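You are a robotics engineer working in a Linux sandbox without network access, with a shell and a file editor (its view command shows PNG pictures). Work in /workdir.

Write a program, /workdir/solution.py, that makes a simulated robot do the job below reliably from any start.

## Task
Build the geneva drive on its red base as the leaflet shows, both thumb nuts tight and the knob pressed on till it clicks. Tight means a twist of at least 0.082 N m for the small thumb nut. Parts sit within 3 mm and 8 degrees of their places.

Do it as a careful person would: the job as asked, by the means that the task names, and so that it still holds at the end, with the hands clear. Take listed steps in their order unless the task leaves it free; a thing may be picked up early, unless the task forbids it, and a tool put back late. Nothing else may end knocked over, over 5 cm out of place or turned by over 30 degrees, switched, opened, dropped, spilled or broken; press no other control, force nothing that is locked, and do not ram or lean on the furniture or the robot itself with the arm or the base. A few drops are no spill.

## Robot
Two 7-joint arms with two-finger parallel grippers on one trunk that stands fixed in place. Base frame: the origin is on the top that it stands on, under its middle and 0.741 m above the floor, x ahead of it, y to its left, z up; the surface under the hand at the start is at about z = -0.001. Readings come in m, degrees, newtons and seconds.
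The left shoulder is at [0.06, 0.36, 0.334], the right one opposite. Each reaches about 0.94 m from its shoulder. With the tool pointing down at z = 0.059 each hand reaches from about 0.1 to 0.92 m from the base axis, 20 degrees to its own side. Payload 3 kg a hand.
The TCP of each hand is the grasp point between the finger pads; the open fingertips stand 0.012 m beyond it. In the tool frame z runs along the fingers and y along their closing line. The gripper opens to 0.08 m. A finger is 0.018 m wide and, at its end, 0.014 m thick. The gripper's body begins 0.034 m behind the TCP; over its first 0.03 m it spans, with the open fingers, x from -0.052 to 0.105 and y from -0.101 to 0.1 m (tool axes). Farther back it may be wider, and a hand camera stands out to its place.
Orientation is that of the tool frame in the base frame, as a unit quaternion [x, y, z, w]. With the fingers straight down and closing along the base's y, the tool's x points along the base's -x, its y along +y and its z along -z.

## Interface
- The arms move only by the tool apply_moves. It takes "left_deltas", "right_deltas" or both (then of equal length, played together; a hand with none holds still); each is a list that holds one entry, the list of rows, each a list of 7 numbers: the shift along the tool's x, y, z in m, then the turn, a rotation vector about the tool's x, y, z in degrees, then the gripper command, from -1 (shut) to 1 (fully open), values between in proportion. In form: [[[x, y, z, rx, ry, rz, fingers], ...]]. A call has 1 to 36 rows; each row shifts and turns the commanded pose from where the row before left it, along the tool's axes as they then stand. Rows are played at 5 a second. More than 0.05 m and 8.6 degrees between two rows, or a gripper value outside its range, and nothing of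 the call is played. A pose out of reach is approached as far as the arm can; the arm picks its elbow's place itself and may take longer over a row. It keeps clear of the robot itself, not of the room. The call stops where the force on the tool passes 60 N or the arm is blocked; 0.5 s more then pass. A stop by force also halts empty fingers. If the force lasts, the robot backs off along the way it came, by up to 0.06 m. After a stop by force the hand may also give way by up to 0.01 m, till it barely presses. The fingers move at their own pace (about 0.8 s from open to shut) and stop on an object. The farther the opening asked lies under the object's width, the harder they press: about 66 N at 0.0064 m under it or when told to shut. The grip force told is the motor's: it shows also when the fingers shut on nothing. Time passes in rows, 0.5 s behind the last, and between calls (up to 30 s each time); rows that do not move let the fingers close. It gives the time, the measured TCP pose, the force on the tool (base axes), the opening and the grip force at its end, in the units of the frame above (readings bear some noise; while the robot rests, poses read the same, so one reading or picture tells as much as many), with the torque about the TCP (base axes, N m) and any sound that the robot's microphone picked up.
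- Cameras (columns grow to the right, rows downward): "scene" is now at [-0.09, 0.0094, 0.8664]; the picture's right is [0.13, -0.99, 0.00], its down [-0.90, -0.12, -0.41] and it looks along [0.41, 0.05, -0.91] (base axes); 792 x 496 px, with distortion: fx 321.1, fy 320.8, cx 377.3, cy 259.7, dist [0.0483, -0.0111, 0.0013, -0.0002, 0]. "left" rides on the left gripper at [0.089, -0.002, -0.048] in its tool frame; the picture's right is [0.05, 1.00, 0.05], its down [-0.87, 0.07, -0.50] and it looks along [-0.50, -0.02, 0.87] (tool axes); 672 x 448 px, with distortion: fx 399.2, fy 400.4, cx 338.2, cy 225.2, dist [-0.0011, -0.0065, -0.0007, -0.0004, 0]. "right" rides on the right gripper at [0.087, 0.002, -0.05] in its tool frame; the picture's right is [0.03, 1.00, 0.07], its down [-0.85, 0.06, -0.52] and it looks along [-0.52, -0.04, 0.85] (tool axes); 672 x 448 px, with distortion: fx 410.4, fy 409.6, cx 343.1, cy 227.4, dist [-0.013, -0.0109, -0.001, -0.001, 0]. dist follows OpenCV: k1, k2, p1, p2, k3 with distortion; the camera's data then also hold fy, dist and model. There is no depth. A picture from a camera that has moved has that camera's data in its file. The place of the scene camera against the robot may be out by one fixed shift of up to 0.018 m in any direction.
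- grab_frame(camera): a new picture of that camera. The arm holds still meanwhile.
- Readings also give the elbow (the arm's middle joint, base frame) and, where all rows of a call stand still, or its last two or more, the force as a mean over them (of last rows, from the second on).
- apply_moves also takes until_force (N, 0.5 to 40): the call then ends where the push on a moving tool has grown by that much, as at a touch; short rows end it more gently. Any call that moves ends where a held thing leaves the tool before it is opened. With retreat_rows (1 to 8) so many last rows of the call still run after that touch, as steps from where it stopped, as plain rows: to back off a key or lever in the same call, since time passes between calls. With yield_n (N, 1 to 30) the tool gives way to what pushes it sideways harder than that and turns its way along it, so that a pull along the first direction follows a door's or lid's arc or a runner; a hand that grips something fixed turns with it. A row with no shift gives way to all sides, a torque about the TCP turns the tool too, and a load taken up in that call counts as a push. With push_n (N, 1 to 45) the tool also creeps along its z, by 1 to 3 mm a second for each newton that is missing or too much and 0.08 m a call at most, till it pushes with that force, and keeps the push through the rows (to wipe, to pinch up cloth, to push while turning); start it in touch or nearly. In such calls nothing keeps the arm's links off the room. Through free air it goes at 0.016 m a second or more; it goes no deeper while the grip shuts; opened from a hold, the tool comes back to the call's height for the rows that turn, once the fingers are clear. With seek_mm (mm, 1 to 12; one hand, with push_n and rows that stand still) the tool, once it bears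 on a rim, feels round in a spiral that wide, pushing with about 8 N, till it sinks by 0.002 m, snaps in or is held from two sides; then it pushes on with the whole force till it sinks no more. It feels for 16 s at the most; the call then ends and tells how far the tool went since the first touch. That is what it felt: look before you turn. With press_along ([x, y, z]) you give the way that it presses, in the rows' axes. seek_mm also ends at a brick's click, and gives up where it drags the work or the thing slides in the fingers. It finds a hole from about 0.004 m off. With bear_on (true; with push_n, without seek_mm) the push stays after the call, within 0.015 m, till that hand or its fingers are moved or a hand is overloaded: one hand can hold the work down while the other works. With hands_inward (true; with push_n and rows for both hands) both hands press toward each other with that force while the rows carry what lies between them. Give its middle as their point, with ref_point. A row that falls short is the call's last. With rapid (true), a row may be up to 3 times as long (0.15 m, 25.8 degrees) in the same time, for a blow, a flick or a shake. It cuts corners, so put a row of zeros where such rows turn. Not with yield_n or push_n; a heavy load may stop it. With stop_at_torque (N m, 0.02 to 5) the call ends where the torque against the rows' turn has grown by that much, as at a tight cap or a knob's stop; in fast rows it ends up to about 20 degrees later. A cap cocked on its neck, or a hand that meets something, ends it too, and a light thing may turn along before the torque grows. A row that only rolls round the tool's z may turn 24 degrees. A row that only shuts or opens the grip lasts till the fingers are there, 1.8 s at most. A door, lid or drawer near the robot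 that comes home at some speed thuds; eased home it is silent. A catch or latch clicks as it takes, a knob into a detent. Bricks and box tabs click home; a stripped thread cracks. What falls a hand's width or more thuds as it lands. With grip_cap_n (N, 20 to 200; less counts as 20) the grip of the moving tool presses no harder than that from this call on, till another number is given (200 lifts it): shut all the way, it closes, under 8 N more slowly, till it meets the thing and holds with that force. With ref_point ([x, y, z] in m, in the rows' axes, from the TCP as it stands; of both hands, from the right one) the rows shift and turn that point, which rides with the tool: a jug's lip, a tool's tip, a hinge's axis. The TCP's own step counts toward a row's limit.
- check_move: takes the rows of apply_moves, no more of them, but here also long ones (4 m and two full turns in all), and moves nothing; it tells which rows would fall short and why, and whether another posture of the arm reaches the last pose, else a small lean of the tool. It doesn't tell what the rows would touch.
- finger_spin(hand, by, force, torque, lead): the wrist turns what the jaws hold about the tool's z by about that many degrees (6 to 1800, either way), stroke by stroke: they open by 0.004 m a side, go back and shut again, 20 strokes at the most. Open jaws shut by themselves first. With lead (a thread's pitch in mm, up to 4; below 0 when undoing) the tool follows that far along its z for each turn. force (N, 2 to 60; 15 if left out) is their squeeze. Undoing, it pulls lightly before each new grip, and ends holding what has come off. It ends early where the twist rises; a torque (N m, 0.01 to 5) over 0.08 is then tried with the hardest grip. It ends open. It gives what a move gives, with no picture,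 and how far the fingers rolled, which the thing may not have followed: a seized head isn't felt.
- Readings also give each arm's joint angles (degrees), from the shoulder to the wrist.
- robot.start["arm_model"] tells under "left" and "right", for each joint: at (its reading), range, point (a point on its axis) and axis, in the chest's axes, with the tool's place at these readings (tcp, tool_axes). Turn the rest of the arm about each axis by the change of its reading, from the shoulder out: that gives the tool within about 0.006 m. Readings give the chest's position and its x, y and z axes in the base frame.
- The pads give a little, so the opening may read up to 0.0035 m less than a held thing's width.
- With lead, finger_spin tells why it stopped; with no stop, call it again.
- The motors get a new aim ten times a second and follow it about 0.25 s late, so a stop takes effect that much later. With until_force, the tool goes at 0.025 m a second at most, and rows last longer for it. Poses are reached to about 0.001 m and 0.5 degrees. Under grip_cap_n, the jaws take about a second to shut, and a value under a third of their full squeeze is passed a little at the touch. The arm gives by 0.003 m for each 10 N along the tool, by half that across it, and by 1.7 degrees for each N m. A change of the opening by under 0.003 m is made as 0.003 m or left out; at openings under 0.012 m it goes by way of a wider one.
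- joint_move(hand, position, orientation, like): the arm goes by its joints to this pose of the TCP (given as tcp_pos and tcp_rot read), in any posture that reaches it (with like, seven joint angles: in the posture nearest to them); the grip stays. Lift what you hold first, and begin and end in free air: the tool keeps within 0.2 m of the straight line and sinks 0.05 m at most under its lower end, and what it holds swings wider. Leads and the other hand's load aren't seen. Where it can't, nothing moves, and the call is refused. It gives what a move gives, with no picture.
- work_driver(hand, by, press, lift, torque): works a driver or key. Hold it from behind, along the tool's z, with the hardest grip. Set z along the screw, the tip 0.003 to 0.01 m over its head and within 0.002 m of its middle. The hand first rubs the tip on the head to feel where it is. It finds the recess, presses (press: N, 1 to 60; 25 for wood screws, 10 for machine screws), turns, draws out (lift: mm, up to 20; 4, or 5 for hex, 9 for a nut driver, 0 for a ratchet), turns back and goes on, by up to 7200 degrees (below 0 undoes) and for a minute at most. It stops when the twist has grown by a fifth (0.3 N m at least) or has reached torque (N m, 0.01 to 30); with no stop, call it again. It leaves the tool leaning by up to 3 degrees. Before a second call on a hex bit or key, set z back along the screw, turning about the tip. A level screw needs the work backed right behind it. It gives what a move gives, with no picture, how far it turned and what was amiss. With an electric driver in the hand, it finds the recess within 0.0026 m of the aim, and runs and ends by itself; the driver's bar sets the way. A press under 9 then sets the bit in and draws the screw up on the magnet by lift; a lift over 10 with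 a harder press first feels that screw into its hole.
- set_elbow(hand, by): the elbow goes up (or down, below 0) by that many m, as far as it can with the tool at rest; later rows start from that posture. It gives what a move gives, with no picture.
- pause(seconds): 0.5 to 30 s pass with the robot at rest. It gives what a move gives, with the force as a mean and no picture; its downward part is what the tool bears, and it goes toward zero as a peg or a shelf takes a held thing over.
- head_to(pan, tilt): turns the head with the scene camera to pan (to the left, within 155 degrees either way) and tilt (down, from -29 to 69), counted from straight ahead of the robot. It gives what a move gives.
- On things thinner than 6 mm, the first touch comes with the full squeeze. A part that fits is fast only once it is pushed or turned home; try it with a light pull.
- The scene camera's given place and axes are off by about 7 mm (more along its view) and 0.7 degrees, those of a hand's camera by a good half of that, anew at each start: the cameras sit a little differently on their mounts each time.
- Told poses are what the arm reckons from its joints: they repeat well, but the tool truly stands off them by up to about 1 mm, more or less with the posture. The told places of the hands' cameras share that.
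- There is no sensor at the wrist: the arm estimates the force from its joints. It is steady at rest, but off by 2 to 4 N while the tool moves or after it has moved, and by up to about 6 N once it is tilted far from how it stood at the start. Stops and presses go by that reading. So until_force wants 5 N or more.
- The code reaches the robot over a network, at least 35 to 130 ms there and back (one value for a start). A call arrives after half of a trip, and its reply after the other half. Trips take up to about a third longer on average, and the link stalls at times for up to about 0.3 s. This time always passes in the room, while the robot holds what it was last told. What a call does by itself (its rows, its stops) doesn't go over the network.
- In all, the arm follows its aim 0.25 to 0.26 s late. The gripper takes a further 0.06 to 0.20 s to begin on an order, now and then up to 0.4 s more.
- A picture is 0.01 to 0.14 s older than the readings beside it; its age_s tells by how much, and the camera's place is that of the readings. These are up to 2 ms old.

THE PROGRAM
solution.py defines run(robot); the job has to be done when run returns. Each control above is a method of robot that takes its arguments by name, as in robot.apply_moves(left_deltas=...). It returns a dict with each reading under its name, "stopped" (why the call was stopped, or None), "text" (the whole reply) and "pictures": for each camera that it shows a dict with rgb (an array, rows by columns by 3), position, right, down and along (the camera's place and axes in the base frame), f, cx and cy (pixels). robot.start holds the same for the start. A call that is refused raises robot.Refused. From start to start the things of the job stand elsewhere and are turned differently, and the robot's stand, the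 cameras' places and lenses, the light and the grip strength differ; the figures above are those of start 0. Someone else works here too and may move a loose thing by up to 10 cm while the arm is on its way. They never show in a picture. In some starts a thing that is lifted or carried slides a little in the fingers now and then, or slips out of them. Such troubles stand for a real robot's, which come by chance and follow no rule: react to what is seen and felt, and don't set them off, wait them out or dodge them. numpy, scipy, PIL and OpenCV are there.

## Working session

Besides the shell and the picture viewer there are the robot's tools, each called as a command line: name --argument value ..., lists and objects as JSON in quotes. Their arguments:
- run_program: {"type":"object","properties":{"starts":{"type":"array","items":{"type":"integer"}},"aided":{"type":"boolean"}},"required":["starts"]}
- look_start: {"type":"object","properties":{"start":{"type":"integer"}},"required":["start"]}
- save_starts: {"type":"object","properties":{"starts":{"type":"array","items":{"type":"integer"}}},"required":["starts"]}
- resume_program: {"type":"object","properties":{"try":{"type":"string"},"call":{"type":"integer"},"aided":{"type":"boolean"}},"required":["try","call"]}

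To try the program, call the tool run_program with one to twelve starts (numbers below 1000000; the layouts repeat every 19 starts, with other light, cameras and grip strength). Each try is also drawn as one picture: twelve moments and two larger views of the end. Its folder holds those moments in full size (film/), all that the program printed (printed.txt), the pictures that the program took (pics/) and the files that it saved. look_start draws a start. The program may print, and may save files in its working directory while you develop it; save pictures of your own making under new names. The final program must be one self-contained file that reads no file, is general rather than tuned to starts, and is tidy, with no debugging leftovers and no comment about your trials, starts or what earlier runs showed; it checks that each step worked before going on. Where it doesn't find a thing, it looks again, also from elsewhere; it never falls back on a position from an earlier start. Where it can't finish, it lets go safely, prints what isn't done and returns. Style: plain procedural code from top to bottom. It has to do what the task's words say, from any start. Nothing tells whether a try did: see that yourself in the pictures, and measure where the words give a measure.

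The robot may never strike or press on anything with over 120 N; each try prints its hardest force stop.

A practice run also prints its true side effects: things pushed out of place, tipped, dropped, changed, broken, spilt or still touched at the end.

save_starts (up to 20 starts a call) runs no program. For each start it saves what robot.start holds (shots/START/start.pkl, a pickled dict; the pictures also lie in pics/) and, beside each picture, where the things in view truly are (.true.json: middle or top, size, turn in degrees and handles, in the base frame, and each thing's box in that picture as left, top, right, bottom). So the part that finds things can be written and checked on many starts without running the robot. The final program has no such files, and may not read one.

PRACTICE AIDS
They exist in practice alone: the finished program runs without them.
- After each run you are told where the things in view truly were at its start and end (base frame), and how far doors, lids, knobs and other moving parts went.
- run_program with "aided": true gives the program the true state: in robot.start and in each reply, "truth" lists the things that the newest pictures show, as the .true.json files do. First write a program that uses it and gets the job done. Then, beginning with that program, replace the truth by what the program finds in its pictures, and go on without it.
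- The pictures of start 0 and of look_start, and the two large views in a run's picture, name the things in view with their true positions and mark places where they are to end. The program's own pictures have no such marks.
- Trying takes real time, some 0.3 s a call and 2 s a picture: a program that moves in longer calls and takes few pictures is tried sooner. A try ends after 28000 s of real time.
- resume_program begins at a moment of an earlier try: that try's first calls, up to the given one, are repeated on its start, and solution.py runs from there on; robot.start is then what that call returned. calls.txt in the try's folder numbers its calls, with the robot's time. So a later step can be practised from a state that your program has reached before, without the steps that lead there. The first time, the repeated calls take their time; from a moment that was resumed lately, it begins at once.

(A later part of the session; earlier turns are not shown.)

```bash
cd /workdir && cat src/50_arm.py src/60_calib.py
```

```text
# ---------------------------------------------------------------- the arms: postures and free room

# Each link as (offset, length, twist), from the shoulder to the wrist.
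LINKS = [(0, 0, -90), (0, 0.316, 90), (0.0825, 0, 90), (-0.0825, 0.384, -90), (0, 0, 90), (0.088, 0, 90)]
WRIST_TO_TCP = 0.207
SHOULDER = {'left': np.array([0.06, 0.36, 0.334]), 'right': np.array([0.06, -0.36, 0.334])}
JOINT_SIGN = {'left': np.array([-1, 1, -1, -1, -1, -1, -1]), 'right': np.array([1, 1, 1, -1, 1, -1, 1])}
JOINT_ZERO = np.array([0, 0, 0, 0, 0, 180, 180])
JOINT_RANGE = np.array([[-164, 164], [-99, 99], [-164, 164], [6, 174], [-164, 164], [-33, 179], [-209, 119]])
# Balls that cover an arm, as (link, x, y, z, radius); link 7 is the tool.
BALLS = np.array([
    (1, 0, 0, 0.06, 0.062), (1, 0, 0, -0.06, 0.062), (2, 0, 0, -0.2, 0.06), (2, 0, 0, -0.1, 0.06),
    (3, 0, 0, 0.05, 0.062), (3, 0, 0, -0.05, 0.062), (4, 0, 0, -0.29, 0.06), (4, 0, 0, -0.2, 0.06),
    (4, 0, 0.05, -0.1, 0.055), (4, 0, -0.05, -0.1, 0.055), (4, 0, 0.07, 0, 0.055), (4, 0, -0.07, 0, 0.055),
    (6, 0, 0, -0.04, 0.05), (6, 0, 0, 0.02, 0.05), (6, 0, 0, 0.08, 0.052),
    (7, 0, 0.075, -0.06, 0.036), (7, 0, -0.075, -0.06, 0.036), (7, -0.005, 0, -0.07, 0.047),
    (7, 0.085, 0, -0.06, 0.034), (7, 0, 0.035, -0.012, 0.024), (7, 0, -0.035, -0.012, 0.024)])
UPPER_ARM, FROM_ELBOW, FROM_WRIST, GRIPPER = slice(0, 4), slice(4, None), slice(10, None), slice(15, None)
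ARM_MARGIN = 0.023  # the robot refuses to bring its links nearer to each other
CLUTTER_HEIGHT, MODEL_HEIGHT = 0.062, 0.105


def link_frames(hand, joints):
    """Position and axes of every link and, last, of the tool, for one posture or many."""
    q = np.asarray(joints, float) * JOINT_SIGN[hand] + JOINT_ZERO
    R = turn(2, q[..., 0])
    p = np.broadcast_to(SHOULDER[hand], R.shape[:-1])
    frames = [(p, R)]
    for i, (offset, reach, twist) in enumerate(LINKS, 1):
        p = p + offset * R[..., 0]
        R = R @ turn(0, twist) @ turn(2, q[..., i])
        p = p + reach * R[..., 2]
        frames.append((p, R))
    return frames + [(p + WRIST_TO_TCP * R[..., 2], R)]


def postures(hand, T):
    """All postures that reach a tool pose, in steps of the last joint."""
    q7 = np.arange(*JOINT_RANGE[6], 2.0) * JOINT_SIGN[hand][6] + JOINT_ZERO[6]
    (_, upper, _), (elbow, _, _), (_, fore, _), _, (wrist_offset, _, _) = LINKS[1:]
    R6 = T[:3, :3] @ turn(2, -q7) @ turn(0, -90)
    wrist = T[:3, 3] - WRIST_TO_TCP * T[:3, 2] - wrist_offset * R6[:, :, 0]
    s6 = np.einsum('nij,ni->nj', R6, SHOULDER[hand] - wrist)  # the shoulder as link 6 sees it
    a, b = np.hypot(upper, elbow), np.hypot(fore, elbow)
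    found = []
    with np.errstate(invalid='ignore'):
        bend = np.arccos((a * a + b * b - (s6 ** 2).sum(1)) / (2 * a * b))
        q4 = np.degrees(bend - np.arctan2(elbow, upper) - np.arctan2(elbow, fore)) - 180
        R34 = turn(0, 90) @ turn(2, q4)
        s4 = np.einsum('nij,i->nj', R34, [-elbow, 0, -upper]) - [-elbow, fore, 0]
        for side in (1, -1):
            q6 = np.degrees(np.arctan2(s6[:, 0], s6[:, 1]) + side * np.arccos(s4[:, 1] / length(s6[:, :2])))
            R56 = turn(0, 90) @ turn(2, q6)
            s5 = np.einsum('nij,nj->ni', R56, s6)
            q5 = np.degrees(np.arctan2(0, s4[:, 0]) - np.arctan2(s5[:, 1], s5[:, 0]))
            R3 = R6 @ np.swapaxes(R34 @ turn(0, -90) @ turn(2, q5) @ R56, 1, 2)
            for flip in (1, -1):
                q1 = np.degrees(np.arctan2(flip * R3[:, 1, 2], flip * R3[:, 0, 2]))
                q2 = flip * np.degrees(np.arccos(np.clip(R3[:, 2, 2], -1, 1)))
                q3 = np.degrees(np.arctan2(flip * R3[:, 2, 1], -flip * R3[:, 2, 0]))
                found.append(np.stack([q1, q2, q3, q4, q5, q6, q7], 1))
        middle = JOINT_RANGE.mean(1)
        q = wrapped((np.concatenate(found) - JOINT_ZERO) * JOINT_SIGN[hand] - middle) + middle
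        return q[((q > JOINT_RANGE[:, 0] + 2) & (q < JOINT_RANGE[:, 1] - 2)).all(1) & (q[:, 3] > 36)]


def ball_places(hand, joints):
    frames = link_frames(hand, joints)
    return np.stack([frames[int(ball[0])][0] + frames[int(ball[0])][1] @ ball[1:4] for ball in BALLS], -2)


def room_gap(points):
    """Distance of points from the walls, the leaflet and the trunk."""
    x, y, z = np.moveaxis(carried(inverse(world.leaflet), points), -1, 0)
    before = (z * LEAFLET_LEAN - x * LEAFLET_HEIGHT) / np.hypot(LEAFLET_LEAN, LEAFLET_HEIGHT)
    beside = np.abs(y) - LEAFLET_HALF_WIDTH
    off = np.maximum(before, z - LEAFLET_HEIGHT)
    gap = np.where((off > 0) & (beside > 0), np.hypot(off, beside), np.maximum(off, beside))
    for normal, distance in world.walls:
        gap = np.minimum(gap, distance - points @ normal)
    return np.minimum(gap, length(points[..., :2]) - 0.06)


def pedestal_gap(points):
    """Distance of points from the columns under the two shoulders."""
    radius = np.interp(points[..., 2], [0.1, 0.2, 0.4, 0.6], [0.085, 0.07, 0.07, -0.1])
    return np.minimum(*[length(points[..., :2] - SHOULDER[hand][:2]) for hand in HANDS]) - radius


def arm_gap(hand, joints, other_joints, travelling):
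    """Least distance of an arm from all else. A travelling hand also keeps above the parts."""
    balls, radii = ball_places(hand, joints), BALLS[:, 4]
    others = ball_places(other_hand(hand), other_joints)
    outer, outer_radii, wide = balls[:, FROM_WRIST], radii[FROM_WRIST], radii + ARM_MARGIN
    low = balls[..., 2] - radii - world.table
    if travelling:
        low[:, -2:] -= world.overhang[hand]
    else:
        low[:, GRIPPER] = 1
    aside = length(balls[..., :2] - world.base[:2, 3]) - radii - 0.09
    return np.min([
        (room_gap(balls[:, FROM_ELBOW]) - radii[FROM_ELBOW]).min(1),
        (pedestal_gap(outer) - outer_radii).min(1),
        (length(outer[:, :, None] - balls[:, None, UPPER_ARM]) - outer_radii[:, None] - wide[UPPER_ARM]).min((1, 2)),
        (length(balls[:, FROM_ELBOW, None] - others) - radii[FROM_ELBOW, None] - wide).min((1, 2)),
        np.minimum(low - CLUTTER_HEIGHT, np.maximum(low - MODEL_HEIGHT, aside)).min(1) + 0.012], 0)


def best_posture(hand, T, near=None, travelling=False, pull=0.01):
    """The easiest free posture for a tool pose and what it costs, or (None, inf)."""
    q = postures(hand, T)
    spare = np.minimum(q - JOINT_RANGE[:, 0], JOINT_RANGE[:, 1] - q)
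    cost = (np.clip([25, 20, 25, 10, 25, 25, 30] - spare, 0, None) ** 2).sum(1) / 150
    cost += np.clip(65 - q[:, 3], 0, None) ** 2 / 300 + np.abs(q[:, 2]) / 80 + (q[:, 4] / 90) ** 2
    if near is not None:
        cost += pull * length(q - near)
    order = np.argsort(cost)[:90]
    for some in (order[:6], order[6::2]):
        if len(some):
            gap = arm_gap(hand, q[some], world.parked[other_hand(hand)], travelling)
            total = np.where(gap > 0.01, cost[some] + np.clip(0.025 - gap, 0, None) * 60, np.inf)
            if np.isfinite(total.min()):
                return q[some][total.argmin()], total.min()
    return None, np.inf


def parking_posture(hand):
    """High up and folded back, out of the other arm's way and clear of the walls."""
    q = np.array([[swing, lean, 0, bend, 0, 180 - lean - bend, swing - 45]
                  for swing in range(-30, 31, 10) for lean in (-25, -40, -55) for bend in (120, 135, 150)], float)
    balls = ball_places(hand, q)
    gap = (room_gap(balls[:, FROM_ELBOW]) - BALLS[FROM_ELBOW, 4]).min(1)
    tcp = balls[:, -2:].mean(1)
    return q[np.argmax(20 * np.minimum(gap, 0.05) + np.abs(tcp[:, 1]) + 2 * np.minimum(tcp[:, 2], 0.52))]


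def way_to(hand, goal):
    """Postures through which the arm gets to the goal without touching anything."""
    start, other = joints_of(hand), joints_of(other_hand(hand))
    needed = min(0.01, arm_gap(hand, np.array([start, goal]), other, True).min() - 0.002)

    def free(a, b):
        steps = np.linspace(a, b, int(np.abs(b - a).max() / 3) + 3)
        return arm_gap(hand, steps, other, True).min() >= needed

    if free(start, goal):
        return [goal]
    random = np.random.default_rng(0)
    for spread in (10, 20, 35, 50):
        for _ in range(60):
            swerve = random.normal(0, spread, 7) * [1, 1, 1, 1, 1, 1, 0.5]
            stops = [np.clip(start + share * (goal - start) + swerve, JOINT_RANGE[:, 0] + 5, JOINT_RANGE[:, 1] - 5)
                     for share in (0.15, 0.85)]
            if free(start, stops[0]) and free(stops[1], goal) and free(*stops):
                return stops + [goal]
    raise Trouble(f'the {hand} arm finds no free way')


# ---------------------------------------------------------------- the arms: moving and looking

def other_hand(hand):
    return 'right' if hand == 'left' else 'left'


def command(name, **arguments):
    """Calls one of the robot's controls and keeps its readings."""
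    try:
        world.reading = getattr(world.robot, name)(**arguments)
    except world.robot.Refused as refusal:
        raise Trouble(f'{name} was refused: {refusal}') from None
    return world.reading


def joints_of(hand):
    return np.array(world.reading[hand + '_joint angles'])


def tool_of(hand):
    return pose(world.reading[hand + '_tcp_pos'], Rotation.from_quat(world.reading[hand + '_tcp_rot']).as_matrix())


def gap_of(hand):
    return world.reading[hand + '_finger_gap']


def pointing_down(yaw, tilt=0.0):
    """Tool axes with the camera behind the hand as seen along yaw; a positive tilt raises the camera."""
    return turn(2, yaw) @ turn(1, 180 + tilt)


def play(hand, rows, **options):
    """Plays rows of shifts and turns with the opening that the fingers were last given."""
    fingers = float(np.clip(world.opening[hand] / 0.04 - 1, -1, 1))
    return command('apply_moves', **{hand + '_deltas': [[[*map(float, row), fingers] for row in rows]]}, **options)


def go_straight(hand, T, step=0.03, **options):
    """Moves the tool in a line. Tells whether it got there without being stopped."""
    start = world.aim[hand]
    shift, twist = T[:3, 3] - start[:3, 3], rotation_vector(start[:3, :3].T @ T[:3, :3])
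    count = min(36, int(max(length(shift) / step, np.degrees(length(twist)) / 7)) + 1)
    rows = [[*(shift / count) @ (start @ nudge(np.r_[0, 0, 0, twist * i / count]))[:3, :3], *np.degrees(twist) / count]
            for i in range(count)]
    if not play(hand, rows, **options)['stopped']:
        world.aim[hand] = T
        return True
    share = np.clip((tool_of(hand)[:3, 3] - start[:3, 3]) @ shift / max(shift @ shift, 1e-9), 0, 1)
    world.aim[hand] = shifted(start @ nudge(np.r_[0, 0, 0, twist * share]), shift * share)
    return False


def set_fingers(hand, opening, **options):
    world.opening[hand] = opening
    play(hand, np.zeros((2, 6)), **options)


def travel(hand, goal):
    """Takes the arm to a posture by its joints, in legs short enough to stay on the checked way."""
    for stop in way_to(hand, goal):
        start = joints_of(hand)
        legs = int((np.abs(stop - start) / [70, 50, 70, 50, 50, 50, 400]).max()) + 1
        for q in np.linspace(start, stop, legs + 1)[1:]:
            p, R = link_frames(hand, q)[-1]
            reply = command('joint_move', hand=hand, position=p.tolist(), like=q.tolist(),
                            orientation=Rotation.from_matrix(R).as_quat().tolist())
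            world.aim[hand] = tool_of(hand) if reply['stopped'] else pose(p, R)
            if reply['stopped']:
                raise Trouble(f"the {hand} arm was stopped: {reply['stopped']}")


def park(hand):
    if length(tool_of(hand)[:3, 3] - link_frames(hand, world.parked[hand])[-1][0]) > 0.02:
        travel(hand, world.parked[hand])


def go_to(hand, T, near=None):
    """Parks the other arm and brings this tool to a pose in free air."""
    goal, _ = best_posture(hand, T, joints_of(hand) if near is None else near, pull=0.01 if near is None else 0.1)
    if goal is None:
        raise Trouble(f'the {hand} arm does not reach there')
    park(other_hand(hand))
    travel(hand, goal)


def look(hand):
    """A new view from a hand's camera, with the camera's place corrected."""
    view = make_view(world.robot.grab_frame(camera=hand)['pictures'][hand])
    view.hand, view.gap = hand, gap_of(hand)
    view.tool = view.told @ inverse(world.mount[hand])
    view.pose = view.told @ world.mount_error[hand]
    return view


def viewing_pose(hand, target, distance, R):
    """Tool pose with these axes at which the target is in the middle of the picture."""
    camera = world.mount[hand] @ world.mount_error[hand]
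    return pose(target - R @ (camera[:3, 3] + distance * camera[:3, 2]), R)
# ---------------------------------------------------------------- measuring the base and the hands' cameras

def view_from(hand, target, distance, yaws, tilts):
    """Looks at a target with the first tilt that has a free posture at one of the yaws. None if there is none."""
    for tilt in tilts:
        choices = []
        for yaw in yaws:
            T = viewing_pose(hand, target, distance, pointing_down(yaw, tilt))
            choices.append(best_posture(hand, T, joints_of(hand), travelling=True))
        for goal, _ in sorted(choices, key=lambda choice: choice[1])[:2]:
            if goal is not None:
                try:
                    park(other_hand(hand))
                    travel(hand, goal)
                    return look(hand)
                except Trouble as trouble:
                    print(trouble)
    return None


def base_in(view):
    """Rough pose and scale of the base from its red outline, or None."""
    grid = level_grid(*[np.arange(c - 0.2, c + 0.2, 0.002) for c in world.base[:2, 3]], world.table + 0.014)
    pixels = project(view, grid)
    redness = sample(hue_of(view.tone)[..., 0], pixels)
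    shown = in_picture(view, pixels) & (room_gap(grid) > 0)
    red = patches(ndimage.binary_opening(shown & (redness > np.median(redness[shown]) + 0.2), iterations=3), 3500)
    if not red:
        return None
    T = rectangle_pose(grid[red[0]])
    return T, np.clip(np.ptp(carried(inverse(T), grid[red[0]]), axis=0).sum() / 0.318, 0.88, 1.12)


def measure_base(hand, size_known):
    """Finds the base, the size of all parts and this camera's true place together, from several sides."""
    outward = heading(world.base[:3, 3] - SHOULDER[hand])
    first = view_from(hand, world.base[:3, 3], 0.3, outward + np.array([-80, 80]), (25, 10, 0))
    rough = base_in(first) if first else None
    if rough is None:
        return False
    scale = world.scale if size_known else rough[1]
    shape = make_shapes(scale)['base']
    level = (0.01, 0.01, 0.01, 1e-5, 1e-5, 0.1)
    start = max((refine(shape, rough[0] @ spin(yaw), [first], level, (12, 8, 5, 3, 2)) for yaw in (0, 180)),
                key=lambda T: agreement(shape, T, [first]))
    side = np.sign(wrapped(heading(-first.tool[:3, 0]) - outward))
    views = [first] + [
        view_from(hand, carried(start, [0, 0, 0.02]), distance, outward + side * (yaw + np.array([0, 15])), (tilt, 10))
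        for yaw, tilt, distance in ((70, -10, 0.19), (0, 35, 0.19), (-10, 0, 0.19), (-95, 0, 0.19))]
    views = [view for view in views if view]

    def place(numbers, view):
        view.pose = view.told @ nudge(numbers[5:])
        return shifted(start, numbers[:3]) @ spin(np.degrees(numbers[3])) @ np.diag([1 + numbers[4]] * 3 + [1])

    spreads = [0.01] * 3 + [0.1, 0.0002 if size_known else 0.03] + [0.004] * 3 + [0.008] * 3
    numbers = adjust(shape, views, place, spreads, (24, 24, 16, 12, 8, 6, 4, 3, 2, 2))
    if len(views) < 4 or min(agreement(shape, place(numbers, view), [view]) for view in views) < 0.35:
        return False
    world.mount_error[hand] = nudge(numbers[5:])
    world.scale = scale * (1 + numbers[4])
    world.shapes = make_shapes(world.scale)
    world.base = shifted(start, numbers[:3]) @ spin(np.degrees(numbers[3]))
    world.table = world.base[2, 3]
    return True
```

```bash
cd /workdir && cat src/65_find.py src/70_grip.py
```

```text
# ---------------------------------------------------------------- finding the loose parts

# Colours as red over green and green over blue, counted from grey.
HUES = {'green': (-0.17, 0.07), 'red': (0.63, 0.08), 'copper': (0.47, 0.48), 'brass': (0.17, 0.66),
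        'blue': (-0.25, -0.4), 'plain': (0.0, -0.03)}
# Each kind's colour, the least area that it shows (mm2), the tilts at which it can rest and its symmetry.
LOOKS = {'star wheel': ('plain', 1200, (0,), 90), 'lock cam': ('brass', 1200, (0,), 360),
         'drive arm': ('plain', 500, (0,), 360), 'crank': ('blue', 400, (0,), 360),
         'short collar': ('copper', 100, (0, 90), 0), 'tall collar': ('copper', 100, (0, 90), 0),
         'nut': ('plain', 150, (0, 45, 90, 180), 0), 'knob': ('plain', 120, (0, 88), 0),
         'drive pin': ('plain', 30, (0, 90), 0)}
BLACK = ('drive arm', 'knob')
BOARD_THICKNESS = 12


def model_things():
    """Shape and pose of the base and of all that is mounted on it."""
    return [(world.shapes[kind], world.base @ seat) for kind, seat in [('base', np.eye(4))] + world.built]


def covered(view, shape, T, margin):
    """Mask of the pixels that a thing takes up, with a margin round it."""
    points = carried(T, np.concatenate([shape.skin, shape.core[::2]]))
    radii = (margin + shape.spacing) * view.K[0, 0] / np.maximum(length(points - view.pose[:3, 3]), 0.05)
    mask = np.zeros(view.rgb.shape[:2], np.uint8)
    for (u, v), radius in zip(project(view, points), radii):
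        cv2.circle(mask, (round(u), round(v)), round(radius), 1, -1)
    return mask > 0


def in_sight(view, points):
    """Which points are in the picture and not behind the fingers, the leaflet or the robot."""
    rays = np.linspace(points, view.pose[:3, 3], 8, endpoint=False)
    return (in_picture(view, project(view, points)) & ~behind_fingers(view, points)
            & (np.minimum(room_gap(rays), pedestal_gap(rays)) > 0).all(0))


def footing_gap(points):
    """How far points lie beside the plates that the robot stands on."""
    beside = np.abs(np.stack([points[..., 0], np.abs(points[..., 1])], -1) - [0.02, 0.36]) - [0.14, 0.1]
    return np.minimum(beside.max(-1), length(points[..., :2]) - 0.085)


def coloured(view, colour):
    """Mask of the pixels over the open table that are nearest to this colour."""
    if not hasattr(view, 'colours'):
        height, width = view.rgb.shape[:2]
        pixels = np.mgrid[2:width:4, 2:height:4].T
        points = on_level(view, pixels, world.table + 0.004)
        shown = (in_sight(view, points) & (footing_gap(points) > 0.006)).reshape(pixels.shape[:2])
        balance = np.exp(-np.cumsum(np.r_[0, -world.grey[view.hand]]))
        hue = hue_of(np.log(cv2.GaussianBlur(view.rgb, (0, 0), 1.2) * np.float32(balance / balance[1]) + 6))
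        nearest = np.argmin([length(hue - np.float32(known)) for known in [*HUES.values(), world.wood]], 0)
        view.colours = np.where(np.kron(shown, np.ones((4, 4)))[:height, :width], nearest, -1)
    return view.colours == list(HUES).index(colour)


def fit_board(rough, views):
    """The pose of a board from its green patch and its edges, or None."""
    grid = level_grid(*[np.arange(c - 0.24, c + 0.24, 0.004) for c in rough[:2, 3]], world.table + 0.012)
    green = np.any([in_picture(view, project(view, grid)) & sample(np.uint8(coloured(view, 'green')), project(view, grid))
                    for view in views], 0)
    for patch in patches(ndimage.binary_opening(green, iterations=3), 1000)[:1]:
        shape = world.shapes['board']
        fits = [refine(shape, rectangle_pose(grid[patch]) @ spin(yaw), views, freedom(0.01, swing=6), (16, 8, 4, 2))
                for yaw in (0, 90)]
        T = max(fits, key=lambda T: agreement(shape, T, views))
        if agreement(shape, T, views) > 0.3:
            return T
    return None


def board_gap(points):
    """How far points lie beside the boards; negative over a board."""
    half = np.abs(world.shapes['board'].corners[:, :2]).max(0)
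    return np.min([(np.abs(carried(inverse(board), points)[..., :2]) - half).max(-1) for board in world.boards], 0)


def floors_near(point, reach):
    """The heights of the board and of the table, where they lie within reach of a point."""
    gap = board_gap(point)
    return [z for z, near in ((world.table + BOARD_THICKNESS * world.scale * MM, gap < reach),
                              (world.table, gap >= -reach)) if near]


def line_maps(view):
    """For eight directions of the normal, how clearly a line runs by each pixel."""
    if not hasattr(view, 'lines'):
        du, dv = slopes_of(view)
        faint = 3 * view.grain + 0.025 * view.brightness
        power = [((du * np.float32(np.cos(a)) + dv * np.float32(np.sin(a))) ** 2).sum(2) for a in np.arange(8) * np.pi / 8]
        view.lines = np.stack([cv2.dilate(power[i] / (power[i] + faint ** 2 + 4 * power[i - 4]), None) for i in range(8)])
    return view.lines


def resting(shape, R, view, pixel, floor):
    """Pose of a shape with these axes that lies on a floor with its middle at a pixel."""
    height = -((shape.corners - shape.middle) @ R[2]).min()
    return pose(on_level(view, pixel, floor + height)[0], R) @ pose(-shape.middle)


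def rest_turns(kind, point):
    """The ways in which a part can lie near a point. Flat parts may lean over a board's edge."""
    _, _, tilts, symmetry = LOOKS[kind]
    turns = [turn(2, yaw) @ turn(0, tilt) for tilt in tilts
             for yaw in (range(0, 360, 20) if tilt % 180 else range(0, max(symmetry, 1), 10))]
    if symmetry and abs(board_gap(point)) < 0.03:
        outward = turn(2, heading(board_gap(point + np.eye(3) * MM) - board_gap(point)))
        turns += [outward @ turn(1, lean) @ outward.T @ R for lean in (15, 30) for R in turns]
    return turns


def guesses(kind, view, spots, count):
    """The likeliest axes of a part, each with the one of these pixels at which it has its middle."""
    shape, lines, mask = world.shapes[kind], line_maps(view), coloured(view, LOOKS[kind][0])
    middle, last = spots.mean(0), np.array(mask.shape[::-1]) - 1
    point = on_level(view, middle, world.table + 0.02)[0]
    found = []
    for R in rest_turns(kind, point):
        T = resting(shape, R, view, middle, np.mean(floors_near(point, 0.01)))
        index = seen_edges(shape, T, view, shape.sharp.sum() // 150 + 1)
        rim, normals, spans = drawn_edges(shape, T, view, index)
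        bins = np.rint(heading(normals.T) / 22.5).astype(int) % 8
        core = project(view, carried(T, shape.core[::len(shape.core) // 25 + 1]))
        (u, v), (cu, cv) = (np.clip(np.rint(pixels - middle).astype(int)[:, None] + spots, 0, last).T
                            for pixels in (rim, core))
        score = lines[bins, v, u] @ spans / spans.sum() + 0.3 * mask[cv, cu].mean(1)
        found.append((score.max(), R, spots[score.argmax()]))
    found.sort(key=lambda guess: -guess[0])
    return [(R, spot) for score, R, spot in found[:count] if score > max(0.55, found[0][0] - 0.12)]


def as_part(kind, T, views):
    """A part at T with the share of its edges that the views confirm and the weight of that evidence."""
    confirmed, expected = sum(support(world.shapes[kind], T, view) for view in views)
    return SimpleNamespace(kind=kind, shape=world.shapes[kind], pose=T, middle=carried(T, world.shapes[kind].middle),
                           views=views, share=confirmed / (expected + 10), weight=confirmed - 0.25 * expected)


def refitted(part, T, spreads, reaches):
    return as_part(part.kind, refine(part.shape, T, part.views, spreads, reaches), part.views)


def settled(part):
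    """The part laid flat on the table or board, if that fits its views about as well."""
    tilt = angle_between(part.pose[:3, 2], UP)
    excess = tilt - min(LOOKS[part.kind][2], key=lambda rest: abs(rest - tilt))
    R = nudge(np.r_[0, 0, 0, unit(np.cross(part.pose[:3, 2], UP)) * np.radians(excess)])[:3, :3] @ part.pose[:3, :3]
    T = pose(part.middle, R) @ pose(-part.shape.middle)
    rise = min(np.array(floors_near(part.middle, 0.01)) - carried(T, part.shape.corners)[:, 2].min(), key=abs)
    flat = refitted(part, shifted(T, rise * UP), freedom(0.002, 0.0002, swing=5), (3, 2, 2))
    return flat if abs(excess) < 9 and abs(rise) < 0.004 and flat.share > 0.85 * part.share else part


def identify(kinds, view, spots, views, count=4):
    """The part that best explains the views, with its middle at one of these pixels of one of them; or None."""
    tried = []
    for kind in kinds:
        shape = world.shapes[kind]
        for R, spot in guesses(kind, view, spots, count):
            point = on_level(view, spot, world.table + 0.02)
            seeing = [other for other in views if other is view or in_sight(other, point)[0]]
            for floor in floors_near(point[0], 0.015):
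                T = refine(shape, resting(shape, R, view, spot, floor), seeing, freedom(0.004, 0.004, 10, 10), (7, 4, 2))
                tried.append(as_part(kind, T, seeing))
    tried.sort(key=lambda part: -part.weight)
    tried += [refitted(part, part.pose, freedom(0.004, 0.004, 20, 20), (12, 8, 6, 4, 3, 2, 2)) for part in tried[:3]]
    return max(tried, key=lambda part: part.weight, default=None)


def stands_out(part, view):
    """The share of bare table or board round a part, or 0 if it is too dark or too light for its kind."""
    body = covered(view, part.shape, part.pose, 0.001)
    ring = covered(view, part.shape, part.pose, 0.008) & ~body & (view.colours >= 0)
    wood, green = view.colours == len(HUES), coloured(view, 'green')
    if not (body.any() and (ring & (wood | green)).any()):
        return 0.0
    light = view.tone[body, 1] - np.median((view.tone[..., 1] - 0.45 * wood)[wood | green])
    part.light = np.percentile(light, [50, 95])
    if np.median(light) > 0.35 if part.kind in BLACK else np.percentile(light, 95) < -0.1:
        return 0.0
    return (wood | green)[ring].mean()


def find_parts(views, kinds, known=()):
    """All parts of these kinds in the views, apart from those that are known."""
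    found = []
    for colour in sorted({LOOKS[kind][0] for kind in kinds}):
        masks = [ndimage.binary_opening(coloured(view, colour), iterations=2) for view in views]
        explained = model_things() + [(part.shape, part.pose) for part in [*known, *found]]
        for _ in range(30):
            for mask, view in zip(masks, views):
                for shape, T in explained:
                    mask &= ~covered(view, shape, T, 0.002)
            explained = []
            blobs = [(patch.sum() * ((view.pose[2, 3] - world.table) / view.K[0, 0] / MM) ** 2, patch, mask, view)
                     for mask, view in zip(masks, views) for patch in patches(mask, 20)[:1]]
            area, patch, mask, view = max(blobs, key=lambda blob: blob[0], default=(0, None, None, None))
            fitting = [kind for kind in kinds if LOOKS[kind][0] == colour and LOOKS[kind][1] < area]
            if not fitting:
                break
            around = ndimage.binary_fill_holes(ndimage.binary_dilation(patch, iterations=8))
            part = identify(fitting, view, np.argwhere(around[::2, ::2])[:, ::-1] * 2, views) if area < 12000 else None
            if part and part.share > 0.3:
                part.weight *= stands_out(part, view) ** 2
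                found.append(part)
                explained = [(part.shape, part.pose)]
            if not explained or not (patch & covered(view, *explained[0], 0.002)).any():
                mask &= ~patch
    return [part for part in found if part.weight > 10]
# ---------------------------------------------------------------- choosing a grip

FINGERTIP = 0.012


def hand_boxes(opening):
    """The gripper as boxes (least corner, greatest corner) in the tool frame."""
    half = opening / 2
    return np.array([
        [(-0.009, half, -0.01), (0.009, half + 0.014, FINGERTIP)],
        [(-0.0105, half + 0.003, -0.034), (0.0105, half + 0.027, -0.01)],
        [(-0.024, -0.103, -0.1), (0.024, 0.103, -0.034)],
        [(-0.052, -0.025, -0.1), (0.0, 0.025, -0.045)],
        [(0.0, -0.015, -0.1), (0.08, 0.015, -0.058)]])


def hand_gap(hand, T, opening, points):
    """Least distance of the gripper at T from the table and from these points."""
    boxes, lens = hand_boxes(opening), (world.mount[hand] @ world.mount_error[hand])[:3, 3] + [0.003, 0, -0.008]
    upward = np.r_[T[2, 0], -abs(T[2, 1]), T[2, 2]]
    gap = T[2, 3] - world.table + min((boxes * upward).min(1).sum(1).min(), lens @ T[2, :3] - 0.02)
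    if len(points):
        local = carried(inverse(T), points)
        gap = min(gap, length(local - lens).min() - 0.02)
        local[:, 1] = np.abs(local[:, 1])
        gap = min(gap, np.maximum(boxes[:, None, 0] - local, local - boxes[:, None, 1]).max(2).min())
    return gap
```

```bash
cd /workdir && cat dev/rec.py dev/ex7.py dev/load.py dev/t8.py
```

```text
# ---- development only
import pickle, time, traceback
np.set_printoptions(precision=4, suppress=True, linewidth=200)
LOG = []
_look = look
def look(hand, tag=''):
    g = world.robot.grab_frame(camera=hand)
    view = make_view(g['pictures'][hand])
    view.hand, view.gap = hand, gap_of(hand)
    view.tool = view.told @ inverse(world.mount[hand])
    view.pose = view.told @ world.mount_error[hand]
    view.truth = g.get('truth')
    LOG.append(dict(tag=tag, hand=hand, pic=g['pictures'][hand], truth=g.get('truth'), gap=view.gap, tool=view.tool, pose=view.pose, joints=joints_of(hand)))
    return view

def begin(robot):
    world.robot, world.reading = robot, robot.start
    world.table = -0.005
    world.aim = {h: tool_of(h) for h in HANDS}
    world.opening = {h: 0.08 for h in HANDS}
    world.overhang = {h: 0.0 for h in HANDS}
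    world.mount = {h: inverse(tool_of(h)) @ make_view(robot.start['pictures'][h]).told for h in HANDS}
    world.mount_error = {h: np.eye(4) for h in HANDS}
    read_room(make_view(robot.start['pictures']['scene']))
    world.parked = {h: parking_posture(h) for h in HANDS}
    for h in HANDS: park(h)
    g = robot.grab_frame(camera='scene')
    LOG.append(dict(tag='scene', hand='scene', pic=g['pictures']['scene'], truth=g.get('truth')))
    read_room(make_view(g['pictures']['scene']))
    T = {}
    for t in (robot.start.get('truth') or []) + (g.get('truth') or []):
        if t not in T.setdefault(t['name'], []): T[t['name']].append(t)
    return T

def run(robot):
    try:
        main(robot)
    except Exception:
        traceback.print_exc(file=__import__('sys').stdout)
    pickle.dump(LOG, open('log.pkl', 'wb'))
TRUE = {'crank': 'blue crank', 'nut': 'small thumb nut', 'knob': 'crank knob', 'base': 'model base'}
_command = command
def command(name, **kw):
    try:
        return _command(name, **kw)
    except Trouble as t:
        if name == 'joint_move': print('REFUSED', kw['hand'], joints_of(kw['hand']).tolist(), np.round(kw['like'], 1).tolist(), arm_gap(kw['hand'], np.array([kw['like']]), joints_of(other_hand(kw['hand'])), False))
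        raise

def is_parked(hand):
    return length(tool_of(hand)[:3, 3] - link_frames(hand, world.parked[hand])[-1][0]) < 0.02

def view_of(target, distance, tilts, hands=HANDS, yaws=range(0, 360, 20)):
    choices = []
    for rank, tilt in enumerate(tilts):
        if choices and min(choice[0] for choice in choices) < 1.5 * rank + 1:
            break
        for hand in hands:
            for yaw in yaws:
                T = viewing_pose(hand, target, distance, pointing_down(yaw, tilt))
                sight = np.linspace((T @ world.mount[hand])[:3, 3], target, 8, endpoint=False)
                if min(pedestal_gap(sight).min(), room_gap(sight).min()) > 0:
                    goal, cost = best_posture(hand, T, joints_of(hand), travelling=True)
                    if goal is not None:
                        choices.append((cost + 1.5 * rank + (not is_parked(other_hand(hand))), hand, goal))
    for _, hand, goal in sorted(choices, key=lambda choice: choice[0])[:6:2]:
        try:
            park(other_hand(hand))
            travel(hand, goal)
            return look(hand)
        except Trouble as trouble:
            pass
    return None

def main(robot):
    np.set_printoptions(precision=2)
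    TT = begin(robot)
    rough = world.base
    for i, h in enumerate(('right', 'left')):
        print(measure_base(h, i > 0), world.base[:3, 3] * 1000, round(heading(world.base[:, 0]), 1))
    world.leaflet = shifted(world.leaflet, world.base[:3, 3] - rough[:3, 3])
    world.boards = [shifted(b, world.base[:3, 3] - rough[:3, 3]) for b in world.boards]
    pickle.dump({k: v for k, v in vars(world).items() if k not in ('robot', 'reading', 'shapes')}, open('world.pkl', 'wb'))
    for board in sorted(world.boards, key=lambda b: -b[1, 3]):
        seen = []
        for x, y in ((1, 1), (1, -1), (-1, -1), (-1, 1)):
            v = view_of(board[:3, 3] + [0.06 * x, 0.06 * y, 0], 0.28, (25, 10, 40, -5))
            if v:
                LOG[-1]['tag'] = 'survey'
                for t in v.truth:
                    if length(t['centre'] - board[:3, 3]) < 0.21 and not any(w in t['name'] for w in ('board', 'base', 'leaflet')) and not any(u['name'] == t['name'] and length(np.array(u['centre']) - t['centre']) < 0.01 for u in seen): seen.append(t)
            else: print('no survey view')
        for t in seen:
            for tag, d, tilts in (('top', 0.17, (30, 15, 45, 0)), ('side', 0.15, (0, 15, -15))):
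                v = view_of(np.array(t['centre']), d, tilts)
                if v:
                    t = min([u for u in v.truth if u['name'] == t['name']] or [t], key=lambda u: length(np.array(u['centre']) - t['centre']))
                    LOG[-1]['tag'] = tag + '|' + t['name']; LOG[-1]['target'] = t
                else: print('no view', t)
    print('done', world.reading['time'], time.process_time())
import glob,pickle,json,sys,time
for _f in sorted(glob.glob('/workdir/src/[0-8]*.py')):
    exec(compile(open(_f).read(),_f,'exec'))
np.set_printoptions(precision=3,suppress=True,linewidth=200)
def tile(ims,n):
    ims=list(ims)
    while len(ims)%n: ims.append(ims[0]*0)
    return np.vstack([np.hstack(ims[i:i+n]) for i in range(0,len(ims),n)])
def log_view(l):
    v=make_view(l['pic']); v.hand=l['hand']; v.tag=l['tag']; v.truth=l.get('truth')
    if l['hand']!='scene':
        if 'tool' in l: v.tool=l['tool']; v.gap=l['gap']; v.pose=l['pose']
        else:
            r=l['r'];h=l['hand']; v.tool=pose(r[h+'_tcp_pos'],Rotation.from_quat(r[h+'_tcp_rot']).as_matrix()); v.gap=r[h+'_finger_gap']
    return v
def draw(view,items,centre=None,half=100,size=400,gain=1.3):
    c=np.array(view.rgb.shape[1::-1])/2 if centre is None else project(view,np.asarray(centre))
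    k=size/(2*half); M=np.array([[k,0,size/2-k*c[0]],[0,k,size/2-k*c[1]]])
    im=cv2.warpAffine(np.clip(view.rgb[:,:,::-1]*gain,0,255).astype(np.uint8),M,(size,size),flags=cv2.INTER_CUBIC)
    for shape,T in items:
        f=matches(shape,T,view,2)
        px=project(view,carried(T,f.points))@M[:,:2].T+M[:,2]
        for p,g in zip(px,f.clear*np.exp(-(f.offsets/1.3)**2)):
            cv2.circle(im,tuple(np.int32(p*16)),14,(0,255,0) if g>0.4 else (0,0,255),-1,cv2.LINE_AA,4)
    return im
def load_run(d):
    vars(world).update(pickle.load(open(d+('/world2.pkl' if glob.glob(d+'/world2.pkl') else '/world.pkl'),'rb')))
    world.shapes=make_shapes(world.scale); world.built=[]; world.loose=[]
    return pickle.load(open(d+'/log.pkl','rb'))
DATA=[d for d in sorted(glob.glob('/workdir/runs/01[23]_start*')) if not d.endswith('56')]
KIND={'blue crank':'crank','small thumb nut':'nut','crank knob':'knob','model base':'base'}
exec(open('/workdir/dev/load.py').read())
# joint calibration, boards, colours
out={}
for d in DATA:
    L=load_run(d); t0=time.time()
    views=[log_view(l) for l in L if l['tag']=='']
    start,shape,scale=world.base,world.shapes['base'],world.scale
    def place(n,view):
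        own=n[2:11] if view.hand=='left' else n[11:]
        view.pose=view.told@nudge(own[3:])
        return shifted(start,[own[0],own[1],n[0]])@spin(np.degrees(own[2]))@np.diag([1+n[1]]*3+[1])
    n=adjust(shape,views,place,[0.01,0.03]+([0.01,0.01,0.1]+[0.004]*3+[0.008]*3)*2,(24,24,16,12,8,6,4,3,2,2))
    ag=[agreement(shape,place(n,v),[v]) for v in views]
    tb=[t for t in views[0].truth if t['name']=='model base'][0]
    world.mount_error={'left':nudge(n[5:11]),'right':nudge(n[14:])}
    world.scale=scale*(1+n[1]); world.base=shifted(start,[(n[2]+n[11])/2,(n[3]+n[12])/2,n[0]])@spin(np.degrees(n[4]+n[13])/2); world.table=world.base[2,3]
    print(d[-2:],round(min(ag),2),round(world.table*1000,1),round((tb['centre'][2]-0.03885*world.scale)*1000,1),tb['foot_top_z'],round(world.scale,4),tb['size'],(n[2:5]-n[11:14])*1000,round(time.time()-t0,1))
    world.grey={}
    for h in HANDS:
        hs=[]
        for v in views:
            if v.hand==h:
                g=level_grid(*[np.arange(c-0.15,c+0.15,0.01) for c in world.base[:2,3]],world.table)
                px=project(v,g); hue=sample(hue_of(v.tone),px)
                ok=in_picture(v,px)&(room_gap(g)>0.01)&(pedestal_gap(g)>0.07)
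                for T,half in [(world.base,(0.115,0.075))]+[(b,(0.13,0.13)) for b in world.boards]:
                    ok&=(np.abs(carried(inverse(T),g)[...,:2])>half).any(-1)
                hs.append(hue[ok])
        world.grey[h]=np.median(np.concatenate(hs),0)-world.wood
    print('    ',world.wood,world.grey, [np.median(x,0).round(2) for x in hs if len(x)])
    pickle.dump({k:v for k,v in vars(world).items() if k!='shapes'},open(d+'/world2.pkl','wb'))
```

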